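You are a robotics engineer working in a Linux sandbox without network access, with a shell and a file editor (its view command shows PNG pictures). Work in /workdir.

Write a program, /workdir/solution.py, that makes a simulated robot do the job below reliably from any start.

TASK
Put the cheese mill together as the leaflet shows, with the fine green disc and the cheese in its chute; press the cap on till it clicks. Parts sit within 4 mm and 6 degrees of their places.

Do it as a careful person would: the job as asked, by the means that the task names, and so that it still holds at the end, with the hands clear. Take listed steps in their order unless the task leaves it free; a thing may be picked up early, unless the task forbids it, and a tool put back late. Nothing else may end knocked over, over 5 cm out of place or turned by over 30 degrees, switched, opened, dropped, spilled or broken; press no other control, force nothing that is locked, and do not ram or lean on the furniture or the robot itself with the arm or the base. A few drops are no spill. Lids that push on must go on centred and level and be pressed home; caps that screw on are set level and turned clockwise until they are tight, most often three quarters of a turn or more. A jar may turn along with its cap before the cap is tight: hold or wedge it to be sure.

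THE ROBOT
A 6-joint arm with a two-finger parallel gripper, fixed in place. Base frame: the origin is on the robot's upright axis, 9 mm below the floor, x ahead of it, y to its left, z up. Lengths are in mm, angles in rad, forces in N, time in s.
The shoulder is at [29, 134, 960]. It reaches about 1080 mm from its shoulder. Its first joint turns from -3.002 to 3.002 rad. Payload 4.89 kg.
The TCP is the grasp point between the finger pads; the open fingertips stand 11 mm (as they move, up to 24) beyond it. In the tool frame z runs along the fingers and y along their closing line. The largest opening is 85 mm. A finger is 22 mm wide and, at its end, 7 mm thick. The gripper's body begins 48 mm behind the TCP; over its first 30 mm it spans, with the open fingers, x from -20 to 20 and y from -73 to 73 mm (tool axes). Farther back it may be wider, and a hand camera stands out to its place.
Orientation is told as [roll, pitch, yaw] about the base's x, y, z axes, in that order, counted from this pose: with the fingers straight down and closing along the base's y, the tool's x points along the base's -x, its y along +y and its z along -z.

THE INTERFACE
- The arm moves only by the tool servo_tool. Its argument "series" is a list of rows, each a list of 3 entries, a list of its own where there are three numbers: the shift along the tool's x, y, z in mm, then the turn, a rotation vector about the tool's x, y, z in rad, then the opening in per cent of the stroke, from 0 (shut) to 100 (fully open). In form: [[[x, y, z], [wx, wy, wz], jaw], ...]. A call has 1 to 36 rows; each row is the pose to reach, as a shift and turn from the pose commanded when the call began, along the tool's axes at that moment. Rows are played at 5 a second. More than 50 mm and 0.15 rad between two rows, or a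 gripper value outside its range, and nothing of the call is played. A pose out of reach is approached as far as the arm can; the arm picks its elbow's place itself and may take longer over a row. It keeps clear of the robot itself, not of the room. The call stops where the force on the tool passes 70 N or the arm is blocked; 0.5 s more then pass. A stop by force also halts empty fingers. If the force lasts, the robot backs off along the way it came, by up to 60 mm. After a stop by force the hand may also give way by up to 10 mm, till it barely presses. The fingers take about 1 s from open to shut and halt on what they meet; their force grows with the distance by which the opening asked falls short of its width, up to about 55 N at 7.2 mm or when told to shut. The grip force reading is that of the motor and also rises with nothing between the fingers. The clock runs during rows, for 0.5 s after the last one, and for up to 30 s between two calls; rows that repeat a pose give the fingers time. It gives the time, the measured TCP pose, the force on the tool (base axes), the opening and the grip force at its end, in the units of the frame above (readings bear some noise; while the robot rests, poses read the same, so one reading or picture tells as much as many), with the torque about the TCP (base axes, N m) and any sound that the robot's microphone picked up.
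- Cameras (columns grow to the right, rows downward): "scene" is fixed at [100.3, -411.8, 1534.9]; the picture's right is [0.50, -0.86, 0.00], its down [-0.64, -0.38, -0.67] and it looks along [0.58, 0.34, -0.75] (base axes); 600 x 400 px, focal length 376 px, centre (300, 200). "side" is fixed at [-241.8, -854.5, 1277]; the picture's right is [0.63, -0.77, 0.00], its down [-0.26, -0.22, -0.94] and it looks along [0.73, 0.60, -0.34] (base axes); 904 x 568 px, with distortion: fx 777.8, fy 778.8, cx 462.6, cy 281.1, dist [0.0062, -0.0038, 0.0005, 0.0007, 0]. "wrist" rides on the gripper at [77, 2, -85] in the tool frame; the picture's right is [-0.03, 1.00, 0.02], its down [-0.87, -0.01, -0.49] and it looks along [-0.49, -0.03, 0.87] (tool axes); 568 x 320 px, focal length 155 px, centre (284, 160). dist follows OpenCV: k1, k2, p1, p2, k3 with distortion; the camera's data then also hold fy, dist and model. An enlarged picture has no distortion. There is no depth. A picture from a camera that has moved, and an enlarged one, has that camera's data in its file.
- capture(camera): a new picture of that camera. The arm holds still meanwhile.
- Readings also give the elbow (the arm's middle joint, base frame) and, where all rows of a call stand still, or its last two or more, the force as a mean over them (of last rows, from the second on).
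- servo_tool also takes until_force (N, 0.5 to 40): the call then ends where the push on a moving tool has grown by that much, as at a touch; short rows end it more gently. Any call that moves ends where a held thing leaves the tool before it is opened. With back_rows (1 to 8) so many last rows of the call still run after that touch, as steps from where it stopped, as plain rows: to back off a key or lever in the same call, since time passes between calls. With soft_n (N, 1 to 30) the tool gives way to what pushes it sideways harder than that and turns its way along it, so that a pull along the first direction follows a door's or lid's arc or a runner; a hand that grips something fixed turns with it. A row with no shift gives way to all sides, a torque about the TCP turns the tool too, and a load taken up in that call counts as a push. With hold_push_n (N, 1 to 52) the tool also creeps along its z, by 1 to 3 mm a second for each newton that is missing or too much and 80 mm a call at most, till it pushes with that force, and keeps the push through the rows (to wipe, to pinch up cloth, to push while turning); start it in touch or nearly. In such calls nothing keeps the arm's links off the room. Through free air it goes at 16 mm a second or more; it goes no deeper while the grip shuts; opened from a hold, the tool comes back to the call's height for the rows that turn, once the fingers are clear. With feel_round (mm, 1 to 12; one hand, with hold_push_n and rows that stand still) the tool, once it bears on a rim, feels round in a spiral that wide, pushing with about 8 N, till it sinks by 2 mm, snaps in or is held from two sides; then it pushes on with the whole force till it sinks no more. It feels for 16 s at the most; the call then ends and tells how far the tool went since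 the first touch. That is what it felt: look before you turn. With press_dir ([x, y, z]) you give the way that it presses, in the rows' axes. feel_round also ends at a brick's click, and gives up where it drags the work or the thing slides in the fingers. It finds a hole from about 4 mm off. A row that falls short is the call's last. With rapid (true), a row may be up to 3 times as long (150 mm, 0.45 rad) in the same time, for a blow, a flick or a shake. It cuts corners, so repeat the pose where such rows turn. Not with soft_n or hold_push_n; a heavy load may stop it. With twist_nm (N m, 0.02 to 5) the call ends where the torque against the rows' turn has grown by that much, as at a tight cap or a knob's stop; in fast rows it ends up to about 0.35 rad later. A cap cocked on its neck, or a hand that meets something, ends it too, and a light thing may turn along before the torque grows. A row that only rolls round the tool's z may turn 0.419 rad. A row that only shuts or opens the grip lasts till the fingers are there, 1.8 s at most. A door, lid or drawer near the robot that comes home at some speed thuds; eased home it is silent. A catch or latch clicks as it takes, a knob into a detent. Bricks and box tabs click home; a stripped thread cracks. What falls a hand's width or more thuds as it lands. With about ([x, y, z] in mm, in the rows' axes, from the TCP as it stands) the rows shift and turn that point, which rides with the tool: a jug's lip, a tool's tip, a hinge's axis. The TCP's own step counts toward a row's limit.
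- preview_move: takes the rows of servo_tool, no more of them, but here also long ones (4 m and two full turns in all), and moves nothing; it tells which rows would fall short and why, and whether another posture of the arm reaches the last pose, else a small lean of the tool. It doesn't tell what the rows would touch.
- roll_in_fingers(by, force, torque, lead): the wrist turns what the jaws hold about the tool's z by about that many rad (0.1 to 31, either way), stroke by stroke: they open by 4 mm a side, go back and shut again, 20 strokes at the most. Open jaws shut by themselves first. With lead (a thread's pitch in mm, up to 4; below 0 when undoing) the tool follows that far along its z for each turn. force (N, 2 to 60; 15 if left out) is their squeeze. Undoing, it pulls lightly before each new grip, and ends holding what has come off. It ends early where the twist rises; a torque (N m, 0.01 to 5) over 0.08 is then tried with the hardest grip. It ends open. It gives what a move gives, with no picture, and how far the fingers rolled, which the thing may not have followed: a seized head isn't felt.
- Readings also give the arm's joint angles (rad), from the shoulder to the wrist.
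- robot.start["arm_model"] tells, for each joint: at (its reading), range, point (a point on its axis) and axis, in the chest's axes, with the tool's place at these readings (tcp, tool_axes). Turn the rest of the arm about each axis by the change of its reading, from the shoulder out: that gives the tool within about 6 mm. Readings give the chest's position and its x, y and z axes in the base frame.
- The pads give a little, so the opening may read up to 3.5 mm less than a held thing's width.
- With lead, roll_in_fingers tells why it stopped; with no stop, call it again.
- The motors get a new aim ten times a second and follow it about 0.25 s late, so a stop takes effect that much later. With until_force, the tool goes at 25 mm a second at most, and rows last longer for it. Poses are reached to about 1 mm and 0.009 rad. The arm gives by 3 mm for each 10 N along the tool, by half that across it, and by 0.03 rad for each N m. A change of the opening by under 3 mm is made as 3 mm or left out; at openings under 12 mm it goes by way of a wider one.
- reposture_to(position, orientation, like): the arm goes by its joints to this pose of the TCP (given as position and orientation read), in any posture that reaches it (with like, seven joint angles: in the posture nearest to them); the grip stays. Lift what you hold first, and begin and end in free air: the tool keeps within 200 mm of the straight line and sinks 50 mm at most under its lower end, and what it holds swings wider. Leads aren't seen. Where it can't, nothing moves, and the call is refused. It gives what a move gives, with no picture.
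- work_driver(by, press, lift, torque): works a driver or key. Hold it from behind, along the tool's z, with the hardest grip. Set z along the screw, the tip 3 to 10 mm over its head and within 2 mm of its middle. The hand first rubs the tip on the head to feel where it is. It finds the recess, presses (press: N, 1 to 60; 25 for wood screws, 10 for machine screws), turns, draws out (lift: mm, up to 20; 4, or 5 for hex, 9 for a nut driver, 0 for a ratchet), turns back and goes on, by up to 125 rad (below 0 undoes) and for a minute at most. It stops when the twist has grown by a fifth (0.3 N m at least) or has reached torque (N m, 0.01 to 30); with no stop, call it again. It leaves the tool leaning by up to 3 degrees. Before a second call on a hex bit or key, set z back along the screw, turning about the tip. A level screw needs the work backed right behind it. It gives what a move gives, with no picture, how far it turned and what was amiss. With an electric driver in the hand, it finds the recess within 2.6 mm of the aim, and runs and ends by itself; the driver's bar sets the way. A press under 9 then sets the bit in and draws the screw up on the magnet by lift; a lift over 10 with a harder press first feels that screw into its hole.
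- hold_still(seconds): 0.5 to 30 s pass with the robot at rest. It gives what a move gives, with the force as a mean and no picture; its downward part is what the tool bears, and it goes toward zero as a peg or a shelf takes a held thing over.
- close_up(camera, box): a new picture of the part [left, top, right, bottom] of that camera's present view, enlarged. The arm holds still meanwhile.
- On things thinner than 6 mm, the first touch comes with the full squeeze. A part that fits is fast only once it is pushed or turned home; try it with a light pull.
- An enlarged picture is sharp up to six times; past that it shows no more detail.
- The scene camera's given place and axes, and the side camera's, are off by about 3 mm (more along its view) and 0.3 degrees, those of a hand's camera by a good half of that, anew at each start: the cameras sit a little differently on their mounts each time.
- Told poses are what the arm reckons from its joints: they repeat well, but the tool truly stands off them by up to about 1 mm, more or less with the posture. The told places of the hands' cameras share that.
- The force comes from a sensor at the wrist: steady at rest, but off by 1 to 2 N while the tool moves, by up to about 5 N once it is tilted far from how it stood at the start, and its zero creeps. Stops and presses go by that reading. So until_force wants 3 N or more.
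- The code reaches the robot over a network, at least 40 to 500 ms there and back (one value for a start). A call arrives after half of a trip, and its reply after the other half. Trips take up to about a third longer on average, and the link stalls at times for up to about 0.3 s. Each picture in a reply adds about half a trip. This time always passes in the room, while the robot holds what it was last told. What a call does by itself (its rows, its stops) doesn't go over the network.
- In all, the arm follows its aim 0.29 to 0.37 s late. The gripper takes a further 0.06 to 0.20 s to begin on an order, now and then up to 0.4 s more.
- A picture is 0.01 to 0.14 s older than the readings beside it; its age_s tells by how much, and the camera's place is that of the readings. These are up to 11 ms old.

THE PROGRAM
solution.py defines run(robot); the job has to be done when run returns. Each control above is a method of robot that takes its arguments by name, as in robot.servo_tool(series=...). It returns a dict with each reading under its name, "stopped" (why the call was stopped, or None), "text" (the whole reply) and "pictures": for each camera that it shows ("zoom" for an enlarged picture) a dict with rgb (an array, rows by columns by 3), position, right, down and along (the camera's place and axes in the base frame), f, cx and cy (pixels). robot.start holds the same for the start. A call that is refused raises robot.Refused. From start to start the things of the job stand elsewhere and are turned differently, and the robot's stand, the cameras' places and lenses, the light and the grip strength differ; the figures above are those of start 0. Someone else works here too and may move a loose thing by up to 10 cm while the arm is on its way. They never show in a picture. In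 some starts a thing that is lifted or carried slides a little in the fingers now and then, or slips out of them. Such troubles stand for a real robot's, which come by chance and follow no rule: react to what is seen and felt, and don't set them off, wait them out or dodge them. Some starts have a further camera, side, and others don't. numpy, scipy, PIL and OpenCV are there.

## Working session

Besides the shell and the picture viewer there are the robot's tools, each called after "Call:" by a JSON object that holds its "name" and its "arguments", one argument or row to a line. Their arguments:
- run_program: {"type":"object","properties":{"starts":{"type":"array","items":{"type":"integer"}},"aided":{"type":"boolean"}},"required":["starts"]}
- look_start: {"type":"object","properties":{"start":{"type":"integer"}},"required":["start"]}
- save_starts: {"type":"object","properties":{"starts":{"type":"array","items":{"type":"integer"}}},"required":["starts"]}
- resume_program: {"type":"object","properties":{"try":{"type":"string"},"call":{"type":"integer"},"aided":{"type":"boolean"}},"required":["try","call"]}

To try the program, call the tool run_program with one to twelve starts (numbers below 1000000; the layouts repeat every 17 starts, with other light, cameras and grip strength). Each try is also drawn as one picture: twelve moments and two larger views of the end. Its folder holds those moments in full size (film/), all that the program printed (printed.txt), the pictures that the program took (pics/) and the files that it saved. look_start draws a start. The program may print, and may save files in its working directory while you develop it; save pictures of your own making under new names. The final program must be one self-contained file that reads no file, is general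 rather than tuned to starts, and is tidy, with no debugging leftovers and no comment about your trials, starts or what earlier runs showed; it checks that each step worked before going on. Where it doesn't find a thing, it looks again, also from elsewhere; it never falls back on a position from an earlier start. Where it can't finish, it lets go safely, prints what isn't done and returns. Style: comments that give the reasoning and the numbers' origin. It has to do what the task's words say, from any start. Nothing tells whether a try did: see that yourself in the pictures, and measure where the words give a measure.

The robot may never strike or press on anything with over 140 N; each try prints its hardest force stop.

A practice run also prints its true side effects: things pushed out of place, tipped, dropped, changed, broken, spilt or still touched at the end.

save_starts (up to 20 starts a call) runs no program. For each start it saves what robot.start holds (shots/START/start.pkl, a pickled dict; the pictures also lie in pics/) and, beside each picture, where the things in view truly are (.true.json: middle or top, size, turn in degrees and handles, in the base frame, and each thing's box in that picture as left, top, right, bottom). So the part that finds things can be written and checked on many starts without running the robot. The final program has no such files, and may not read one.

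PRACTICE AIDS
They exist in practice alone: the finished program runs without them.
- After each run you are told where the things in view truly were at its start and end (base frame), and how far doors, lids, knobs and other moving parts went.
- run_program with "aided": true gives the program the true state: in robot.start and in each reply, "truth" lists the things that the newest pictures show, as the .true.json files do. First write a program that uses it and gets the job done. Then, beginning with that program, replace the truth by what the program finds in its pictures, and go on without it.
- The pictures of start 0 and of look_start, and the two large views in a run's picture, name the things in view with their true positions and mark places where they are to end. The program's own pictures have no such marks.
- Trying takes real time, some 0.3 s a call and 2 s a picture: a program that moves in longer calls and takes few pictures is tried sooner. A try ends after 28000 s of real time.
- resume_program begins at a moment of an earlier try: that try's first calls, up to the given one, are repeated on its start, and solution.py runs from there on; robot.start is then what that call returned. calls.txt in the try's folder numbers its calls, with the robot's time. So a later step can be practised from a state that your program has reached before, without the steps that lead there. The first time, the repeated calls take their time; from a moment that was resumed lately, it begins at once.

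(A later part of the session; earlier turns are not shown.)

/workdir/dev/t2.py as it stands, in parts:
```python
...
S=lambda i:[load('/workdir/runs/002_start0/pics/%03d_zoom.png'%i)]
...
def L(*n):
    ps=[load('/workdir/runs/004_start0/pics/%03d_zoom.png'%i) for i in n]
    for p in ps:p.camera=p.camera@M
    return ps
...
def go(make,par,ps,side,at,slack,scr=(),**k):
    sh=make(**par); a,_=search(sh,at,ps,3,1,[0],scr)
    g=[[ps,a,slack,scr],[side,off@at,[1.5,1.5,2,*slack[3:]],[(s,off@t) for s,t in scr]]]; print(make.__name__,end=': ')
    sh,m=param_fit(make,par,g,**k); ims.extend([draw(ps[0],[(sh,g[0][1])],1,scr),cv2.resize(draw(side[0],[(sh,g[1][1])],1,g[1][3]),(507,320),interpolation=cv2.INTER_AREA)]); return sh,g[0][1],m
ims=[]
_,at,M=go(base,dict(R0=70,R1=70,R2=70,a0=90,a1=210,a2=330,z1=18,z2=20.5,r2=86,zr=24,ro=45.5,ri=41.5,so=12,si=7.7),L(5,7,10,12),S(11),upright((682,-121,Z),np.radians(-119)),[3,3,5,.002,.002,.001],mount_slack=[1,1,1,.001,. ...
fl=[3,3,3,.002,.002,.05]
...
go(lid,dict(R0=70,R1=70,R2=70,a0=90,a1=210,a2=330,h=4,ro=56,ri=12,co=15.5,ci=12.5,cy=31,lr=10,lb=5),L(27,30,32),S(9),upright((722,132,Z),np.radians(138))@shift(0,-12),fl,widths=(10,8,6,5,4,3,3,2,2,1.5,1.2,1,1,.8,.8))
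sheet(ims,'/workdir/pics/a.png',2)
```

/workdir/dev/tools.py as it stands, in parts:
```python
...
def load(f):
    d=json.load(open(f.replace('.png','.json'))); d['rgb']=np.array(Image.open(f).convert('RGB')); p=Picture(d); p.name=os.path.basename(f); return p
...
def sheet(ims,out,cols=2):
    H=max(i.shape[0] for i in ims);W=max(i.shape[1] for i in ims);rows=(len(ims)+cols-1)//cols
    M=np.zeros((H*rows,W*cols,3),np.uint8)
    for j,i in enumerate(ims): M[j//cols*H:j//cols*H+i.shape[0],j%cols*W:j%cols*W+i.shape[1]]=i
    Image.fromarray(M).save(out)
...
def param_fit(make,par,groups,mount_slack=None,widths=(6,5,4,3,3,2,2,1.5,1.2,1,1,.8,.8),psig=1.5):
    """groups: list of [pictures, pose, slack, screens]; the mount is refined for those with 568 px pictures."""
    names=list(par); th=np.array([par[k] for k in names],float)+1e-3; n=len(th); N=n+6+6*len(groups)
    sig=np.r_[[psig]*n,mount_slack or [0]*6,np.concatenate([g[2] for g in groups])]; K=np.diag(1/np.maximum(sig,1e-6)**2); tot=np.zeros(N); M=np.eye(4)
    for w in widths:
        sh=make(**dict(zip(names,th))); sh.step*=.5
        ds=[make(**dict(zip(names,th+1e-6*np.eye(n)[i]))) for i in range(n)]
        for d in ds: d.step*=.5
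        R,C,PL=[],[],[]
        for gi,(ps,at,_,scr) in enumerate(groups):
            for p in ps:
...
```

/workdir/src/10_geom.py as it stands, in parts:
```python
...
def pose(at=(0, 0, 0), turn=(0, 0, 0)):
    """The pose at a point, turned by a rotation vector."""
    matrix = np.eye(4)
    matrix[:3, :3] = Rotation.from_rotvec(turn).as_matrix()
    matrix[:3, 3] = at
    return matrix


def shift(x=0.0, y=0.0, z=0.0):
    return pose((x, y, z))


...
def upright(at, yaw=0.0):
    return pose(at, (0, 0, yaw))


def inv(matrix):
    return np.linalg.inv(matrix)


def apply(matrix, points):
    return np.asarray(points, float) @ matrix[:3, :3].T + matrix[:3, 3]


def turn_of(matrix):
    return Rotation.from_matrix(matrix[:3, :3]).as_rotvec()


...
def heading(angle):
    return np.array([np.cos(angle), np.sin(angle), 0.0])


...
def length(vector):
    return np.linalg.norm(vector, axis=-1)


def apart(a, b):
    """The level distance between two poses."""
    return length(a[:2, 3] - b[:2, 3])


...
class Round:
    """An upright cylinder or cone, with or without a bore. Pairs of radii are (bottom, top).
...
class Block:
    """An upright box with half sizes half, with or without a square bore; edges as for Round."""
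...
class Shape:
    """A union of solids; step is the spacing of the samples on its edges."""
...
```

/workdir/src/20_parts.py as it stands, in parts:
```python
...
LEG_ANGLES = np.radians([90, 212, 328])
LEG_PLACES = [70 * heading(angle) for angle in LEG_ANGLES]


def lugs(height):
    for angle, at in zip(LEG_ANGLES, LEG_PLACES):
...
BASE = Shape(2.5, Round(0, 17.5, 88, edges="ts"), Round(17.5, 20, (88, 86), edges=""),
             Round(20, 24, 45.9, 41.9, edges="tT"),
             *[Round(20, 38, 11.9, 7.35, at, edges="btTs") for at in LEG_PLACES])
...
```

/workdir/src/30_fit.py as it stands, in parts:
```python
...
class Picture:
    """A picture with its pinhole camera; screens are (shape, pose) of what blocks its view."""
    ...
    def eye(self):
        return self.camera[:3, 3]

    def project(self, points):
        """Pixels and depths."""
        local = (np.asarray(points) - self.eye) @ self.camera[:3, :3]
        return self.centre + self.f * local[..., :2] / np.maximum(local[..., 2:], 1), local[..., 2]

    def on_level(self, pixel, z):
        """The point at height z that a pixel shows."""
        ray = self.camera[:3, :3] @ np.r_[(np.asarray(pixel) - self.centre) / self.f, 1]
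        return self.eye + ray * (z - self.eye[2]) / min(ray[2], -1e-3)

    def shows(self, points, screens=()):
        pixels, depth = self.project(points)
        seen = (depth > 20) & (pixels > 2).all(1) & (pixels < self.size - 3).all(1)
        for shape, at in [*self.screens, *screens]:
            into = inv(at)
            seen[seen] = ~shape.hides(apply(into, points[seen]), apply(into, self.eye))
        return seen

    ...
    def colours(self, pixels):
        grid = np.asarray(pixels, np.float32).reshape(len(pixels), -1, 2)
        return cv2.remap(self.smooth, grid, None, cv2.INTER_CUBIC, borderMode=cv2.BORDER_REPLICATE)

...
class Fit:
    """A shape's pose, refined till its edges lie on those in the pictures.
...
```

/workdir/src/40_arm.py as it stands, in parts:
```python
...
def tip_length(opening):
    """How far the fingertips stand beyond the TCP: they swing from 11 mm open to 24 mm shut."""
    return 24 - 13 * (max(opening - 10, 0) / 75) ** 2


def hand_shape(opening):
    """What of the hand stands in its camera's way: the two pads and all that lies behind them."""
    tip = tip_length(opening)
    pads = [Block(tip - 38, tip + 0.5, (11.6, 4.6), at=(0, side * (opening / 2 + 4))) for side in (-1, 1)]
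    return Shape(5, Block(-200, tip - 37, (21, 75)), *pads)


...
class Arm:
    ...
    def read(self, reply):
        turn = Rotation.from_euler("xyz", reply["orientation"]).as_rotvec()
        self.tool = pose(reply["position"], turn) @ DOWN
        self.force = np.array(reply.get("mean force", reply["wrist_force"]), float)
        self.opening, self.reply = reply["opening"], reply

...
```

```bash
cd /workdir; cat >> dev/tools.py <<'E'
import pickle
def unpack(r):
    t=r['told']; p=Picture(dict(rgb=r['rgb'],f=r['f'],cx=r['centre'][0]+.5,cy=r['centre'][1]+.5,position=t[:3,3],right=t[:3,0],down=t[:3,1],along=t[:3,2])); p.tag=r['tag']; p.opening=r['opening']; p.read_tool=r['tool']; return p
def recs(d):
    R=pickle.load(open(d+'/rec.pkl','rb')); ps=[unpack(r) for r in R['rec']]
    for p in ps: p.tool=p.told@inv(R['bracket']); p.screens=[(hand_shape(p.opening),p.tool)]
    return ps,R
E
cat > dev/t3.py <<'E'
exec(open('/workdir/dev/tools.py').read())
ims=[]
for d in sorted(glob.glob('runs/*/rec.pkl'))[1::2]:
    ps,R=recs(os.path.dirname(d)); ims+=[ps[i].rgb.astype(np.uint8) for i in (0,3,6)]
sheet(ims,'pics/a.png',3)
E
python3 dev/t3.py
```

```text
(no output)
```

View /workdir/pics/a.png

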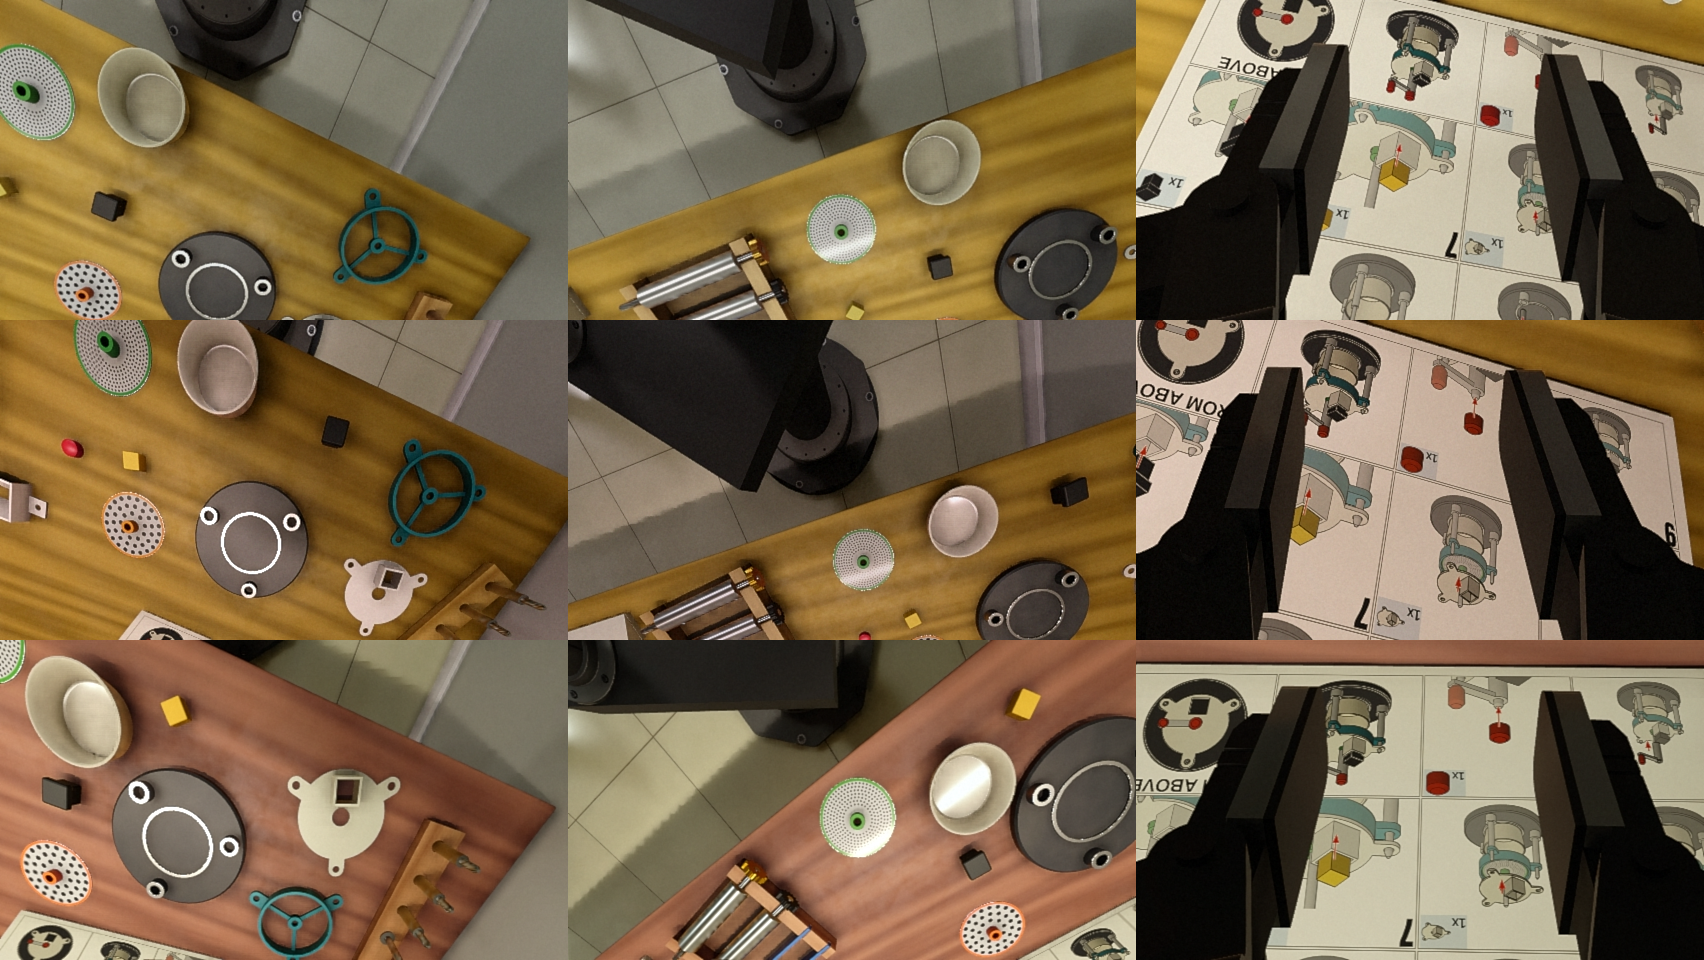

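```bash
cd /workdir; cat > dev/t3.py <<'E'
exec(open('/workdir/dev/tools.py').read())
def base(R,z1,zr,ro,ri,so,si):
    return Shape(2.5, Round(0, z1, 88,edges='ts'), Round(z1, 20, (88, 86), edges=""), Round(20, zr, ro, ri,edges='tT'),*[Round(20, 38, so, si, R*heading(a), edges="btTs") for a in LEG_ANGLES])
Ms={}
for d in sorted(glob.glob('runs/005*')):
    ps,R=recs(d); t=R['truth']['cheese mill base']; at=upright((*t['centre'][:2],t['foot_top_z'][0]),np.radians(t['yaw']))
    cal=[p for p in ps if p.tag=='cal']; print(d,R['bracket'][:3,3])
    for sub in ([0,1,2,3,4,5,6,7,8],[0,1,3,4,6],[0,2,4,7],[0,1,4,6]):
        for p in cal:p.camera=p.told
        q=[cal[i] for i in sub]
        f=Fit(BASE,at,q,[5,5,5,.003,.003,.05],mount_slack=[2,2,5,.004,.004,.004],widths=(8,6,4,3,2,1.2,.8,.8))
        print('  ',len(sub),f.at[:3,3]-at[:3,3],f.at[:2,2],'%.2f'%f.score,R['bracket'][:3,:3]@f.mount[:3,3],turn_of(f.mount)*1000,'tip',(apply(R['bracket']@f.mount@inv(R['bracket']),(0,0,20))-(0,0,20)).round(2))
        if len(sub)==9:
            g=[[q,f.at,[5,5,5,.003,.003,.05],[]]]
            _,m=param_fit(base,dict(R=70,z1=17.5,zr=24,ro=45.9,ri=41.9,so=11.9,si=7.35),g,mount_slack=[2,2,5,.004,.004,.004],widths=(2,1.2,.8,.8)); Ms[d]=f.mount@m
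            print('   each',*[(Fit(BASE,g[0][1],[p],[3,3,3,0,0,.05]).at-g[0][1])[:3,3].round(1) for p in q])
pickle.dump(Ms,open('dev/Ms.pkl','wb'))
E
python3 dev/t3.py
```

```text
runs/005_start0 [ 76.996   2.254 -84.6  ]
   9 [ 0.207  0.602 -0.566] [-0.001 -0.001] 0.94 [ 1.001  0.441 -3.859] [-1.621 -0.107 -0.044] tip [ 0.83  0.43 -3.98]
R=70.07(0.02) z1=17.34(0.07) zr=24.03(0.06) ro=45.89(0.02) ri=41.73(0.02) so=11.84(0.02) si=7.24(0.02) q 0.90
     [ 682.208 -120.397  748.469] -119.5 [ 0.002 -0.023  0.06 ] [-0.  0.  0.]
   each [ 0.   0.  -0.3] [-0.1  0.1  0. ] [ 0.  -0.1 -0. ] [0.1 0.1 0. ] [ 0.  -0.  -0.1] [-0.1 -0.2 -0.1] [ 0.1 -0.  -0.3] [-0.   0.  -0.1] [-0.1  0.1 -0. ]
   5 [ 0.242  0.666 -0.487] [-0.001 -0.001] 0.94 [ 0.951  0.465 -3.957] [-1.528  0.255 -0.781] tip [ 0.79  0.51 -4.07]
   4 [ 0.204  0.539 -0.62 ] [-0.002 -0.   ] 0.93 [ 1.067  0.439 -3.815] [-1.805 -0.735  1.069] tip [ 0.88  0.32 -3.96]
   4 [ 0.235  0.634 -0.941] [-0.001 -0.001] 0.94 [ 0.947  0.596 -3.534] [-1.506 -0.824  0.844] tip [ 0.79  0.47 -3.65]
runs/005_start1 [ 73.5   0.4 -80.2]
   9 [ 0.255 -0.173 -0.429] [-0. -0.] 0.94 [ 0.191 -2.414 -0.109] [ 1.449  0.602 -2.478] tip [ 0.33 -2.27 -0.01]
R=70.05(0.02) z1=17.21(0.06) zr=23.96(0.06) ro=45.92(0.02) ri=41.70(0.02) so=11.86(0.01) si=7.21(0.02) q 0.90
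     [ 624.254 -304.172  742.678] -140.1 [-0.006 -0.008  0.085] [ 0.  0. -0.]
   each [ 0.  -0.1 -0.5] [ 0.1 -0.1 -0.2] [ 0.   0.  -0.1] [ 0.  -0.  -0.2] [-0.2 -0.1 -0.2] [-0.   0.1 -0.1] [-0.  -0.  -0.3] [ 0.1  0.1 -0.1] [ 0.1  0.1 -0.1]
   5 [ 0.229 -0.245 -0.395] [-0.    -0.001] 0.94 [ 0.09  -2.399 -0.209] [ 1.728  0.609 -3.214] tip [ 0.25 -2.23 -0.09]
   4 [ 0.244 -0.194 -0.232] [-0.     0.001] 0.93 [ 0.021 -2.336 -0.331] [ 1.932  0.473 -2.472] tip [ 0.2  -2.21 -0.2 ]
   4 [ 0.228 -0.253 -0.967] [-0.001 -0.001] 0.95 [ 0.081 -2.359  0.339] [ 1.744  0.318 -2.533] tip [ 0.24 -2.25  0.46]
runs/005_start13 [ 84.092   4.168 -85.1  ]
   9 [ 0.023 -0.013 -0.122] [-0.    -0.002] 0.93 [-1.013 -0.071 -1.195] [-3.259  0.049 -2.564] tip [-1.37  0.04 -1.48]
R=70.05(0.02) z1=17.29(0.07) zr=23.99(0.06) ro=45.84(0.02) ri=41.76(0.02) so=11.79(0.01) si=7.30(0.02) q 0.89
     [ 545.026 -108.009  734.927] -137.5 [-0.01  -0.037  0.104] [-0.  0. -0.]
   each [ 0.   0.  -0.2] [ 0.1 -0.1 -0. ] [-0.  -0.1 -0. ] [ 0.  -0.1 -0.2] [ 0.1  0.1 -0.1] [-0.2 -0.  -0.3] [ 0.2  0.2 -0.2] [-0.2  0.  -0. ] [ 0.1 -0.1 -0.2]
   5 [ 0.09   0.051 -0.456] [-0.001 -0.002] 0.94 [-0.769 -0.072 -0.83 ] [-3.958 -0.074 -1.951] tip [-1.2   0.01 -1.17]
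   4 [-0.054 -0.025 -0.295] [-0.001 -0.002] 0.93 [-0.952 -0.29  -0.953] [-3.35  -0.246 -0.674] tip [-1.31 -0.27 -1.24]
   4 [ 0.102  0.075 -0.734] [-0.001 -0.002] 0.95 [-0.773 -0.213 -0.538] [-3.988  0.375 -1.915] tip [-1.2  -0.07 -0.88]
runs/005_start16 [ 83.812  -6.032 -85.   ]
   9 [-0.459  0.283 -0.328] [0.001 0.001] 0.93 [-2.033  1.295  4.815] [-0.088  2.67  -0.221] tip [-2.03  1.65  4.8 ]
R=70.07(0.02) z1=17.30(0.06) zr=23.96(0.06) ro=45.87(0.02) ri=41.77(0.02) so=11.82(0.01) si=7.30(0.02) q 0.89
     [ 640.544 -137.718  732.733] -113.5 [-0.002 -0.01   0.072] [ 0.  0. -0.]
   each [ 0.  -0.  -0.2] [-0.2 -0.1 -0.2] [ 0.1  0.  -0.1] [-0.   0.1 -0. ] [-0.   0.  -0.1] [-0.  -0.1 -0.1] [ 0.2  0.  -0.2] [-0.   0.2 -0.3] [-0.  -0.1  0.1]
   5 [-0.468  0.352 -0.536] [0. 0.] 0.94 [-1.89   1.398  5.014] [-0.313  2.501 -0.169] tip [-1.91  1.73  4.98]
   4 [-0.429  0.325 -0.373] [-0.     0.001] 0.93 [-2.083  1.074  4.813] [0.071 3.23  0.243] tip [-2.07  1.48  4.8 ]
   4 [-0.473  0.332  1.556] [-0. -0.] 0.94 [-1.886  1.5    2.894] [-0.343  2.219 -0.472] tip [-1.91  1.8   2.86]
runs/005_start2 [ 81.493   3.563 -81.6  ]
   9 [0.054 0.056 0.312] [-0.001 -0.001] 0.92 [ 1.236  1.445 -0.926] [-0.499 -0.728  2.169] tip [ 1.18  1.3  -0.98]
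R=70.09(0.02) z1=17.38(0.06) zr=24.00(0.06) ro=45.91(0.02) ri=41.75(0.02) so=11.86(0.01) si=7.26(0.02) q 0.86
     [ 602.055 -358.945  732.347] -127.3 [ 0.01  -0.007  0.022] [-0. -0.  0.]
   each [-0.  -0.  -0.4] [ 0.1 -0.1  0.1] [-0.1  0.2 -0.1] [-0.1 -0.1 -0.1] [ 0.4 -0.2 -0. ] [-0.   0.1  0.1] [ 0.1  0.  -0.2] [ 0.  -0.1 -0.2] [-0.3  0.2  0. ]
   5 [ 0.195 -0.054 -0.149] [-0.002 -0.001] 0.94 [ 1.656  1.369 -0.422] [-2.063 -0.018  0.783] tip [ 1.45  1.37 -0.59]
   4 [ 0.123  0.207 -0.969] [-0.003 -0.002] 0.93 [2.185 1.507 0.343] [-2.762 -0.098  0.707] tip [1.9  1.51 0.12]
   4 [ 0.238 -0.015  3.397] [-0.001 -0.   ] 0.94 [ 1.647  1.185 -3.957] [-2.187  1.29  -1.161] tip [ 1.44  1.4  -4.12]
runs/005_start6 [ 75.204   2.15  -85.5  ]
   9 [ 0.007  0.66  -0.746] [0.    0.001] 0.93 [-2.446  0.027  3.83 ] [ 0.853 -0.657 -7.023] tip [-2.36  0.03  3.89]
R=70.10(0.02) z1=17.40(0.07) zr=24.00(0.06) ro=45.90(0.02) ri=41.74(0.02) so=11.83(0.01) si=7.26(0.02) q 0.86
     [ 469.007 -321.34   749.269] -157.9 [ 0.007 -0.013  0.044] [-0.     0.    -0.001]
   each [ 0.  -0.  -0.3] [-0.1 -0.1 -0.1] [ 0.  -0.1 -0.3] [-0.2  0.1 -0.1] [ 0.2  0.  -0.3] [-0.1  0.   0. ] [-0.   0.1  0.1] [0.  0.2 0.1] [ 0.2 -0.4  0.2]
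   5 [-0.039  0.69  -1.402] [-0.001 -0.002] 0.94 [-2.224  0.007  4.469] [ 0.498 -2.516 -2.905] tip [-2.17 -0.28  4.5 ]
   4 [ 0.108  0.796 -1.033] [-0.001 -0.   ] 0.94 [-2.158 -0.32   4.018] [ 0.32  -0.474 -4.435] tip [-2.13 -0.33  4.04]
   4 [-0.014  0.702 -0.67 ] [-0.001 -0.001] 0.95 [-2.234 -0.155  3.722] [ 0.564 -2.584 -1.38 ] tip [-2.18 -0.47  3.76]
```

```bash
cd /workdir; python3 - <<'E'
s=open('dev/t2.py').read()
a=s.index("_,at,M=go(base");b=s.index("fl=[")
s=s[:a]+"M=pickle.load(open('/workdir/dev/Ms.pkl','rb'))['runs/005_start0']\n"+s[b:]
s=s.replace("sheet(ims,'/workdir/pics/a.png',2)","""
ims=[];Z=748.6;fl=[3,3,.01,.002,.002,.05]
go(cup,dict(r0=40.5,r1=46.5,i0=38,i1=44.5,z0=3,z1=48),L(37,40),S(12),upright((499,-175,Z)),fl)
go(disc,dict(r=50,h=2,hr=10,hb=5.5,g=46),L(45,47),S(12),upright((430,-290,Z)),fl)
go(cheese,dict(h=11,z=22,z0=0),L(52,55),S(13),upright((642,-426,Z),.03),fl)
go(cap,dict(r=11,z=13),L(59,62),S(13),upright((659,-476,Z)),fl,widths=(12,10,8,6,5,4,3,3,2,2,1.5,1.2,1,1,.8,.8))
go(pusher,dict(a=11.5,b=15,z=26,z1=36),L(67,70),S(6),upright((886,-197,Z),np.radians(-167)),fl)
rk,ra,_=go(rack,dict(a=125,b=25,z=22),L(74,76,79,81,84,86),S(8),upright((853,178,Z),np.radians(-45.7)),fl,psig=3)
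sc=[(rk,ra)];tl=[3,3,.01,.02,.02,.03]
for make,par,ps,at in [(leg,dict(r=7,z=84,r1=4,z1=113,r2=1.8),L(74,76),ra@shift(-52,0,4)),(spindle,dict(z0=16,z1=20,rc=11,r=5,r2=3.5),L(79,81,84),ra@shift(44,0,6)),(crank,dict(h=58,r=10,b=5.5,a0=52,a1=58,aw=6,kx=55,kr=9,k0=62,k1=84,k2=88,kt=6),L(84,79,81,86),ra@pose((99,0,22.7),(0,.07,0)))]:
    _,at,_=go(make,par,ps,S(8),at,tl,sc); print('     in rack',(inv(ra)@at)[:3,3],(inv(ra)@at)[:3,2])
sheet(ims[0::2],'/workdir/pics/a.png',3)
Ms=pickle.load(open('/workdir/dev/Ms.pkl','rb'))
for d,M in Ms.items():
    ps,R=recs(d); out=[]
    for p in ps:
        if p.tag!='fing': continue
        p.camera=p.told@M; p.screens=[]; o=p.opening; t=tip_length(o)
        sh=Shape(.7,*[Block(t-37.5,t,(11,3.5),at=(0,s*(o/2+3.5)),edges='ts') for s in(-1,1)])
        f=Fit(sh,p.tool,[p],[2,2,2,0,0,0],frame=p.tool,widths=(8,6,4,3,2,1.2,.8)); out+=[o,(inv(p.tool)@f.at)[:3,3].round(2),'%.2f'%f.score]
    print(*out)
""")
open('dev/t2.py','w').write(s)
E
python3 dev/t2.py
```

```text
housing: R0=70.18(0.06) R1=70.18(0.07) R2=69.93(0.08) a0=90.01(0.59) a1=211.99(0.59) a2=327.91(0.59) s0=90.03(0.59) s1=211.82(0.59) s2=327.94(0.59) ro=55.86(0.03) ri=51.85(0.02) hh=11.94(0.04) hr=10.80(0.03) hb=5.38(0.05) lh=7.92(0.03) lr=10.36(0.03) lb=5.02(0.03) sh=7.04(0.06) sw=2.65(0.02) q 0.81
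     [841.312  -7.116 748.736] 67.5 [844.961  -7.258 753.568] 67.4  
lid: R0=70.32(0.06) R1=70.32(0.07) R2=70.34(0.07) a0=89.88(0.05) a1=211.90(0.05) a2=327.94(0.05) h=3.52(0.02) ro=56.17(0.03) ri=11.54(0.03) co=16.00(0.02) ci=13.02(0.02) cy=32.98(0.05) lr=10.51(0.02) lb=4.98(0.03) q 0.85
     [730.012 141.591 748.722] 138.2 [736.805 145.058 752.999] 138.1  
cup: r0=40.04(0.08) r1=46.78(0.04) i0=37.56(0.04) i1=46.79(0.04) z0=3.19(0.18) z1=47.45(0.13) q 0.71
     [ 499.532 -174.53   748.6  ] -0.2 [ 498.424 -177.331  756.394] 0.0  
disc: r=49.88(0.02) h=2.20(0.05) hr=9.95(0.03) hb=5.53(0.04) g=46.30(0.02) q 0.87
     [ 429.935 -289.738  748.599] 0.0 [ 433.528 -287.615  751.593] -0.0  
cheese: Traceback (most recent call last):
  File "/workdir/dev/t2.py", line 41, in <module>
    go(cheese,dict(h=11,z=22,z0=0),L(52,55),S(13),upright((642,-426,Z),.03),fl)
    ~~^^^^^^^^^^^^^^^^^^^^^^^^^^^^^^^^^^^^^^^^^^^^^^^^^^^^^^^^^^^^^^^^^^^^^^^^^
  File "/workdir/dev/t2.py", line 31, in go
    sh,m=param_fit(make,par,g,**k); ims.extend([draw(ps[0],[(sh,g[0][1])],1,scr),cv2.resize(draw(side[0],[(sh,g[1][1])],1,g[1][3]),(507,320),interpolation=cv2.INTER_AREA)]); return sh,g[0][1],m
         ~~~~~~~~~^^^^^^^^^^^^^^^^
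  File "<string>", line 56, in param_fit
ValueError: operands could not be broadcast together with shapes (524,3) (528,3) 
```

```bash
cd /workdir; sed -i 's/float)+1e-3; n=len/float)+np.random.rand(len(names))*.02; n=len/' dev/tools.py; python3 dev/t2.py | tail -n +9
```

```text
cheese: h=10.91(0.01) z=21.40(0.04) z0=1.33(0.07) q 0.76
     [ 642.569 -425.365  748.6  ] 1.6 [ 643.363 -426.352  752.77 ] 2.8  
cap: r=10.97(0.01) z=14.19(0.04) q 0.79
     [ 658.931 -475.886  748.608] -0.0 [ 661.45  -476.084  751.599] 0.0  
pusher: a=11.41(0.02) b=14.66(0.01) z=24.97(0.07) z1=34.52(0.05) q 0.62
     [ 886.711 -196.49   748.6  ] -167.4 [ 887.14  -198.504  754.532] -165.4  
rack: a=125.20(0.05) b=25.07(0.02) z=21.97(0.06) q 0.61
     [853.373 178.341 748.603] -45.7 [857.077 178.1   754.334] -45.9  
leg: r=6.94(0.02) z=85.94(0.10) r1=3.95(0.02) z1=114.96(0.31) r2=2.27(0.09) q 0.82
     [816.763 215.275 752.496] -45.7 [819.612 214.21  758.186] -45.7  
     in rack [-51.995  -0.363   4.   ] [0. 0. 1.]
spindle: z0=16.33(0.12) z1=20.34(0.11) rc=10.96(0.02) r=4.96(0.01) r2=3.46(0.04) q 0.77
     [884.141 146.723 754.696] -45.7 [885.752 144.593 760.778] -45.7  
     in rack [44.13  -0.097  6.003] [ 0.002 -0.     1.   ]
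crank: h=59.93(0.07) r=9.90(0.02) b=5.40(0.03) a0=54.46(0.09) a1=59.76(0.07) aw=5.75(0.02) kx=54.96(0.06) kr=8.86(0.03) k0=62.00(1.50) k1=82.97(0.15) k2=88.43(0.11) kt=5.95(0.06) q 0.78
     [923.006 107.403 771.509] -46.0 [925.968 106.228 777.45 ] -47.0  
     in rack [99.45   0.217 22.701] [ 0.065 -0.007  0.998]
85.1 [ 0.13 -0.03 -0.79] 0.76 40.5 [-0.58 -0.1  -2.17] 0.72 14.3 [-1.42 -0.05 -1.04] 0.82
85.1 [-0.11 -0.01 -0.48] 0.76 40.7 [ 0.33 -0.01 -0.21] 0.71 14.1 [-2.07  0.04  0.08] 0.87
85.2 [-0.04  0.16 -0.55] 0.74 40.0 [ 0.66  0.12 -0.61] 0.69 14.0 [-0.37  0.22 -2.62] 0.71
85.1 [-0.31 -0.13 -0.68] 0.76 40.7 [ 0.19 -0.16 -0.27] 0.69 14.1 [-2.62 -0.01  2.19] 0.82
85.3 [-0.3  -0.37 -0.22] 0.72 40.0 [-0.56 -0.45 -1.95] 0.72 14.0 [-1.72 -0.36 -0.59] 0.83
85.1 [-0.27  0.62 -1.17] 0.73 40.0 [ 0.33  0.56 -0.49] 0.65 14.1 [-1.59  0.34  1.11] 0.69
```

View /workdir/pics/a.png

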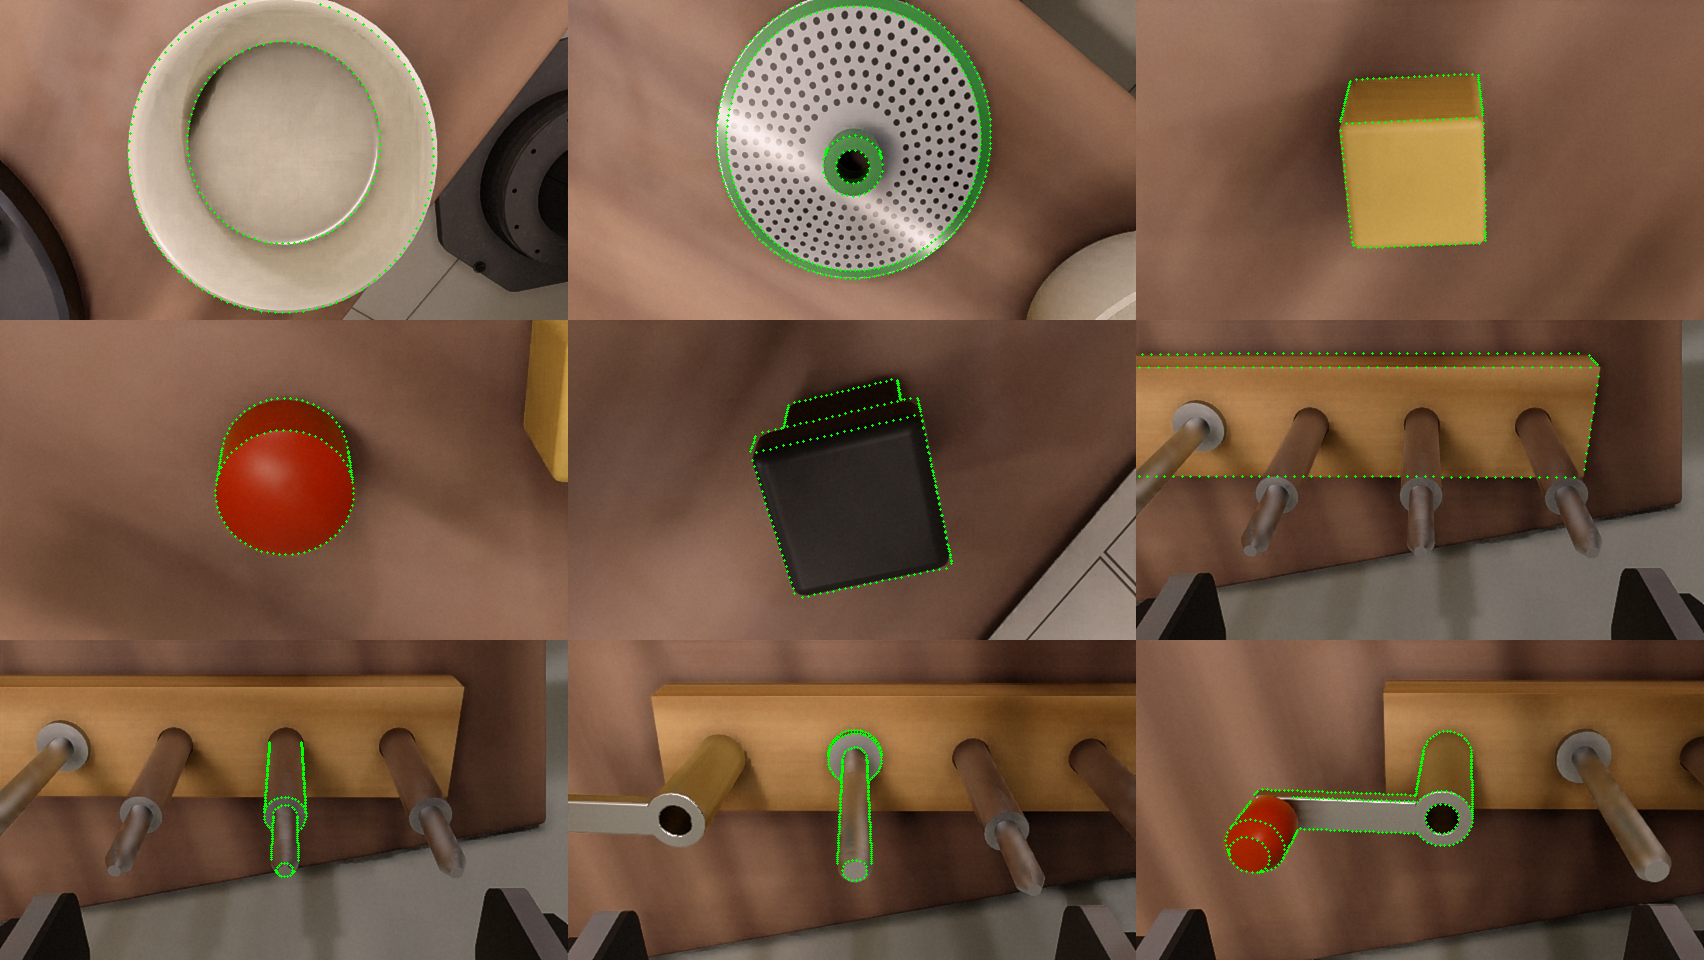

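```bash
cd /workdir
python3 - <<'E'
s=open('src/20_parts.py').read()
a=s.index("BASE =")
s=s[:a]+'''BASE = Shape(2.5, Round(0, 17.3, 88, edges="ts"), Round(17.3, 20, (88, 86), edges=""),
             Round(20, 24, 45.9, 41.75, edges="tT"),
             *[Round(20, 38, 11.85, 7.25, at, edges="btTs") for at in LEG_PLACES])
CUP = Shape(2.5, Round(0, 3.2, (38, 40), edges=""), Round(3.2, 47.5, (40, 46.8), (37.6, 44.6), edges="btBs"))
LEG = Shape(1.2, Round(0, 86, 6.95), Round(86, 115, 3.95, edges="bs"), Round(115, 119, (3.95, 2.2), edges="ts"))
HOUSING = Shape(2.5, Round(0, 22, 55.85, 51.85), Round(0, 12, 10.8, 5.4), *lugs(8),
                *[Block(0, 7, (22, 2.6), at=32 * heading(a), yaw=a, edges="bt") for a in LEG_ANGLES])
SPINDLE = Shape(1.2, Round(0, 16, 4.95, edges="bs"), Round(16, 20.2, 10.95), Round(20.2, 106, 4.95, edges="bs"),
                Round(106, 108, (4.95, 3.45), edges="t"))
DISC = Shape(2, Round(0, 2.2, 49.9, edges="t"), Round(2.2, 2.6, 46.3, edges="b"),
             Round(2.4, 18, 9.95, 5.5, edges="btTs"))
LID = Shape(2, Round(0, 3.6, 56.15, 11.5), Block(3.6, 36, 16, 13, CHUTE), *lugs(3.6))
CHEESE = Shape(1, Block(0.7, 21.4, 10.8))
PUSHER = Shape(1.2, Block(0.3, 25.3, 11.4, edges="bs"), Block(25.3, 34.9, 14.65))
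CRANK = Shape(1.5, Round(0, 60, 9.9, 5.4), Block(54.4, 59.8, (27, 5.8), at=(35, 0)),
              Round(63, 83, 8.9, at=(55, 0), edges="s"), Round(83, 88.3, (8.9, 6), at=(55, 0), edges="bts"))
CAP = Shape(1, Round(0, 14.2, 11), Round(14.2, 17, (11, 3), edges=""))
RACK = Shape(4, Block(0, 22, (125.1, 25)))


'''
s=s.replace("for angle in LEG_ANGLES]\n\n","for angle in LEG_ANGLES]\nCHUTE = (0.0, -33.0)\n\n",1)
open('src/20_parts.py','w').write(s)
E
cat > src/35_spot.py <<'E'
# ----------------------------------------------------------------------------------------------
# Spotting parts in a wide picture: colour proposes places, and a close-up's edges then decide
# ----------------------------------------------------------------------------------------------

CELL = 2.5      # mm per cell of a plan; the smallest part is 22 mm wide

# What marks each colour, from the logarithms of red, green and blue. Only differences between a
# place and its surroundings are used, so the light's strength and cast drop out.
COLOURS = {
    "dark": lambda r, g, b: -r,
    "white": lambda r, g, b: (g + b) / 2,
    "teal": lambda r, g, b: (g + b) / 2 - r,
    "green": lambda r, g, b: g - (r + b) / 2,
    "yellow": lambda r, g, b: 1.5 * g - 0.5 * b,
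    "red": lambda r, g, b: r - g,
}


def ring_mean(values, inner, outer):
    ticks = CELL * np.arange(-int(outer / CELL), int(outer / CELL) + 1)
    out = np.hypot(*np.meshgrid(ticks, ticks))
    ring = ((out >= inner) & (out <= outer)).astype(np.float32)
    return cv2.filter2D(values, -1, ring / ring.sum())


def tint(logs):
    return logs - logs.mean(-1, keepdims=True)


class Plan:
    """A picture redrawn as seen from straight above, true to scale at one height."""

    def __init__(self, picture, z):
        corners = np.array([picture.on_level(picture.size * c, z)[:2] for c in np.ndindex(2, 2)])
        corners = np.clip(corners, picture.eye[:2] - 650, picture.eye[:2] + 650)
        x, y = np.meshgrid(*(np.arange(a, b + CELL, CELL) for a, b in zip(corners.min(0), corners.max(0))))
        self.points = np.dstack([x, y, np.full_like(x, z)])
        self.seen = picture.shows(self.points.reshape(-1, 3)).reshape(x.shape)
        self.logs = np.log(np.maximum(picture.colours(picture.project(self.points)[0]), 0) + 20)

    def wooden(self, wood, grey):
        """Where the tint is nearer to the table's than to grey: not the leaflet, floor or wall."""
        return (self.seen & (length(tint(self.logs) - wood) < length(tint(self.logs) - grey))).astype(np.float32)

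    def peaks(self, response, least, spacing, count=3):
        response = np.where(self.seen, response, 0)
        for _ in range(count):
            cell = np.unravel_index(response.argmax(), response.shape)
            if response[cell] < least:
                return
            yield cell
            response[length(self.points - self.points[cell]) < spacing] = 0

    def blobs(self, colour, inner, outer, room, tints=None):
        """Places where a ring of these radii stands out by a colour, with table all round at room."""
        marked = COLOURS[colour](*self.logs.transpose(2, 0, 1))
        response = ring_mean(marked, inner, outer) - ring_mean(marked, outer + 6, outer + 16)
        if tints:
            on_table = ring_mean(self.wooden(*tints), room + 6, room + 20)
            response *= on_table > 0.45 * ring_mean(self.seen.astype(np.float32), room + 6, room + 20)
        return [upright(self.points[cell]) for cell in self.peaks(response, 0.13, room + 10)]

    def bars(self, half_length, half_width, tints):
        """Poses at which two long parallel edges and their ends lie on the table."""
        slopes = [cv2.Sobel(self.logs, cv2.CV_32F, *order) / 8 for order in ((1, 0), (0, 1))]
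        wooden = ring_mean(self.wooden(*tints), 0, 10) > 0.5
        ticks = CELL * np.arange(-int(half_length / CELL) - 3, int(half_length / CELL) + 4)
        x, y = np.meshgrid(ticks, ticks)
        yaws = np.arange(0, np.pi, 4 / half_length)
        best, best_yaw = np.zeros(self.seen.shape), np.zeros(self.seen.shape)
        for yaw in yaws:
            c, s = float(np.cos(yaw)), float(np.sin(yaw))
            u, v = c * x + s * y, c * y - s * x
            along, across = (wooden * np.minimum(length(a * slopes[0] + b * slopes[1]) / 0.08, 1)
                             for a, b in ((c, s), (-s, c)))
            strips = [(across - along, (abs(u) < half_length) & (abs(v - side * half_width) < CELL)) for side in (-1, 1)]
            strips.append((along - across, (abs(abs(u) - half_length) < CELL) & (abs(v) < half_width)))
            left, right, ends = (cv2.filter2D(m, -1, k.astype(np.float32) / k.sum()) for m, k in strips)
            response = np.minimum(left, right) + 0.3 * ends
            best_yaw[response > best] = yaw
            best = np.maximum(best, response)
        return [upright(self.points[cell], best_yaw[cell]) for cell in self.peaks(best, 0.3, 0.6 * half_length)]


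E
cat > dev/t4.py <<'E'
exec(open('/workdir/dev/tools.py').read())
Ms=pickle.load(open('/workdir/dev/Ms.pkl','rb'))
op=Plan.peaks; vals=[]
def pk(self,r,*a,**k):
    vals.clear()
    for c in op(self,r,*a,**k): vals.append(r[c]); yield c
Plan.peaks=pk
K={'cheese mill base':('dark',52,82,88,20),'mill housing':('teal',48,57,58,14),'mill lid':('white',15,52,58,4),'catch cup':('white',0,42,48,40),'fine shredding disc':('green',0,10,50,12),'cheese cube':('yellow',0,10,14,16),'cheese pusher':('dark',0,14,20,27),'spindle cap':('red',0,9,12,12),'parts block':None}
res={k:[] for k in K}
for d,M in Ms.items():
    ps,R=recs(d); T=R['truth']; b=T['cheese mill base']; z=b['foot_top_z'][0]
    for p in ps: p.camera=p.told@M
    p=[p for p in ps if p.tag=='cal'][0]
    ring=lambda r,h: np.median(tint(np.log(p.colours(p.project(np.array([(*b['centre'][:2],z+h)+r*heading(a) for a in np.arange(60)*.105]))[0])[:,0]+20)),0)
    tints=(ring(105,0),ring(55,20))
    for name,k in K.items():
        t=T[name]; c=upright(t['centre'],np.radians(t['yaw']))@shift(0,-12 if name in('mill housing','mill lid') else 0); o=[]
        for p in ps[:4]:
            t0=time.time(); pl=Plan(p,z+(k[4] if k else 22)); cs=pl.blobs(*k[:4],tints) if k else pl.bars(125,25,tints)
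            o.append(('V' if p.shows(c[None,:3,3])[0] else '')+','.join(('*' if apart(x,c)<15 else '')+'%d'%(100*v) for x,v in zip(cs,vals)))
        res[name].append('/'.join(o))
for k,v in res.items(): print(k[-7:],'  '.join(v))
print(time.time()-t0)
E
python3 dev/t4.py
```

```text
Traceback (most recent call last):
  File "/workdir/dev/t4.py", line 17, in <module>
    t=T[name]; c=upright(t['centre'],np.radians(t['yaw']))@shift(0,-12 if name in('mill housing','mill lid') else 0); o=[]
      ~^^^^^^
KeyError: 'parts block'
```

```bash
cd /workdir; sed -i "s/^    for p in ps: p.camera=p.told@M/    T['parts block']=R['legs'][2]\n&/" dev/t4.py; python3 dev/t4.py
```

```text
ll base V31,18,18/V30,13,13/22,21,17/V31,27,19  V38,*28,20/V*37,24,22/29,18/V51,16,15  V33,23,20/V33,*30/32,21,18/V53,*41,33  V41,20,14/V23,*22,18/22,20,19/V36,21,20  V37,*24,18/V38,23/38,26,17/V42,28,23  V28,21,*18/V28/31,27,19/V*36,27,22
housing V*56,20,14/V*60,17/16,13,13/  V*94,26,17/43,21,19/21,14,13/20,17,15  V*41,36,15/V*72,41,24/23,18,17/18,17,17  V*101,43,27/29,28,22/22,20,14/25,20,20  V*38,27,16/V*72,28,21/18,18,17/17,17,16  V*68,29,14/V*67,31,19/20,18,17/17,16,13
ill lid V*60,42,28/V57,*47,24/57,41,39/58,43,35  45,38,35/V59,*52,26/44,42,31/49,49,37  V*70,54,33/V*71,65,37/76,45,38/69,47,42  V71,*69,40/95,50,*44/50,39,35/87,56,34  V*55,42,26/V*55,36,26/59,42,36/77,49,44  V59,*53,38/V*54,33,26/82,48,38/83,50,37
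tch cup V44,*35,30/V*57,38,25/V*44,41,40/V*56,45,40  V*40,34,34/V*50,36,29/V46,44,37/V50,*48,37  V*53,47,41/V*62,48,31/V*67,43,43/V*70,46,45  V*60,51,40/V*73,54,46/53,48,42/V*82,58,38  V*40,37,34/42,40,30/V*48,41,40/V*72,47,45  V*53,37,35/40,29,29/V*70,50,43/V*84,52,37
ng disc V*51,26,23/26,23,21/V*34,17,17/V*29,18  V*50,14/14,13,13/V*37,14/V*32,13  22,22,18/28,23,16/V*27,14,13/V*24,13  V*56,19,19/V*56,18,13/V*39,15,14/V*31,15,14  22,21,18/21,21,20/V*38,23,18/V*32,25,20  42,29,27/45,29,29/V42,*40,31/V44,*35,30
se cube V*71,53,48/48,39,34/V71,68,*64/70,67,66  49,43,42/52,50,45/V59,57,56/V58,43,42  68,65,58/57,52,48/V68,67,67/69,65,63  V*53,45,45/V*58,57,56/V66,60,56/V*51,51,48  51,44,43/56,41,41/V76,73,68/V77,72,67  V*107,58,50/V*109,40,40/V*107,76,66/V*108,73,69
 pusher 80,78,57/V78,*68,57/79,68,62/V102,102,71  V*90,88,82/V*81,78,71/90,71,65/V*82,76,61  V*95,78,72/77,75,63/V95,*82,76/V*73,61,55  V*88,84,82/V*90,42,38/78,75,74/V95,78,56  V108,86,86/90,77,62/96,79,78/89,78,77  V108,72,69/73,65,61/V89,*84,77/V*82,74,68
dle cap V*63,41,37/42,42,34/V*63,16,16/20,19,17  50,44,38/51,48,38/V*74,22,14/20,14,13  32,29,28/88,74,39/V*67/V*67,17,17  V*79,52,49/22,14,14/V*79,22,15/*62,23,16  V*53,41,41/86,46,38/18,16,16/34,28,25  48,47,41/93,67,51/V*74,35,19/28,27,26
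s block V57,57,52/60,58,53/49,46,44/48,41,40  59,52,39/60,42,35/50,38,37/64,53,44  58,47,44/47,43,42/57,48,42/50,45,42  58,40,39/44,39,36/61,50,46/32,31,30  V41,39,37/V59,44,42/61,61,39/52,43,42  V43,42,35/V48,39,35/56,43,37/39,36,34
1.1465609073638916
```

```bash
cd /workdir; cat > dev/t5.py <<'E'
exec(open('/workdir/dev/tools.py').read())
Ms=pickle.load(open('/workdir/dev/Ms.pkl','rb')); ims=[]
for j,(d,M) in enumerate(Ms.items()):
    ps,R=recs(d); T=R['truth']; b=T['cheese mill base']; z=b['foot_top_z'][0]
    for p in ps: p.camera=p.told@M
    p=[p for p in ps if p.tag=='cal'][0]
    ring=lambda r,h: np.median(tint(np.log(p.colours(p.project(np.array([(*b['centre'][:2],z+h)+r*heading(a) for a in np.arange(60)*.105]))[0])[:,0]+20)),0)
    w,g=(ring(105,0),ring(55,20)); p=ps[j%4]; t=tint(np.log(p.smooth+20))
    m=length(t-w)/length(w-g)
    o=[]
    for name,dz in (('cheese cube',11),('spindle cap',8),('cheese pusher',18),('catch cup',-15),('mill lid',-14),('cheese mill base',1)):
        for q in ps[:5]:
            c=np.array([T[name]['centre']])+[0,0,dz]+(25*heading(np.radians(T[name]['yaw']+90)) if name=='mill lid' else 0)
            if q.shows(c)[0]: o.append(q.colours(q.project(c)[0]).ravel().astype(int)); break
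    print(w,g,*o)
    ims.append(cv2.resize(np.hstack([p.rgb,np.dstack([m<.3,m<.45,m<.6])*255]).astype(np.uint8),None,fx=.6,fy=.6,interpolation=cv2.INTER_AREA))
sheet(ims,'pics/a.png',2)
E
python3 dev/t5.py
```

```text
[ 0.236 -0.035 -0.202] [ 0.067 -0.021 -0.047] [230 190 113] [186  55  24] [54 48 44] [177 158 137] [177 159 147] [118 107 103]
[ 0.365  0.157 -0.524] [ 0.048  0.007 -0.054] [203 185  94] [181  44  44] [67 63 57] [147 137 109] [188 183 169] [76 73 68]
[ 0.288  0.177 -0.462] [ 0.033  0.011 -0.046] [190 183  94] [188  86  58] [93 90 82] [199 193 172] [209 210 191] [112 109 103]
[ 0.412  0.124 -0.535] [ 0.115 -0.017 -0.098] [228 181  70] [216  61  72] [24 22 19] [157 132 117] [218 193 181] [125 109 100]
[ 0.342  0.043 -0.387] [ 0.115  0.017 -0.133] [247 210 103] [168  46   4] [53 46 37] [203 183 141] [213 193 159] [101  90  75]
[ 0.305 -0.044 -0.263] [ 0.079  0.007 -0.087] [240 193  64] [234  45  37] [98 92 79] [214 199 170] [214 205 172] [121 113 101]
```

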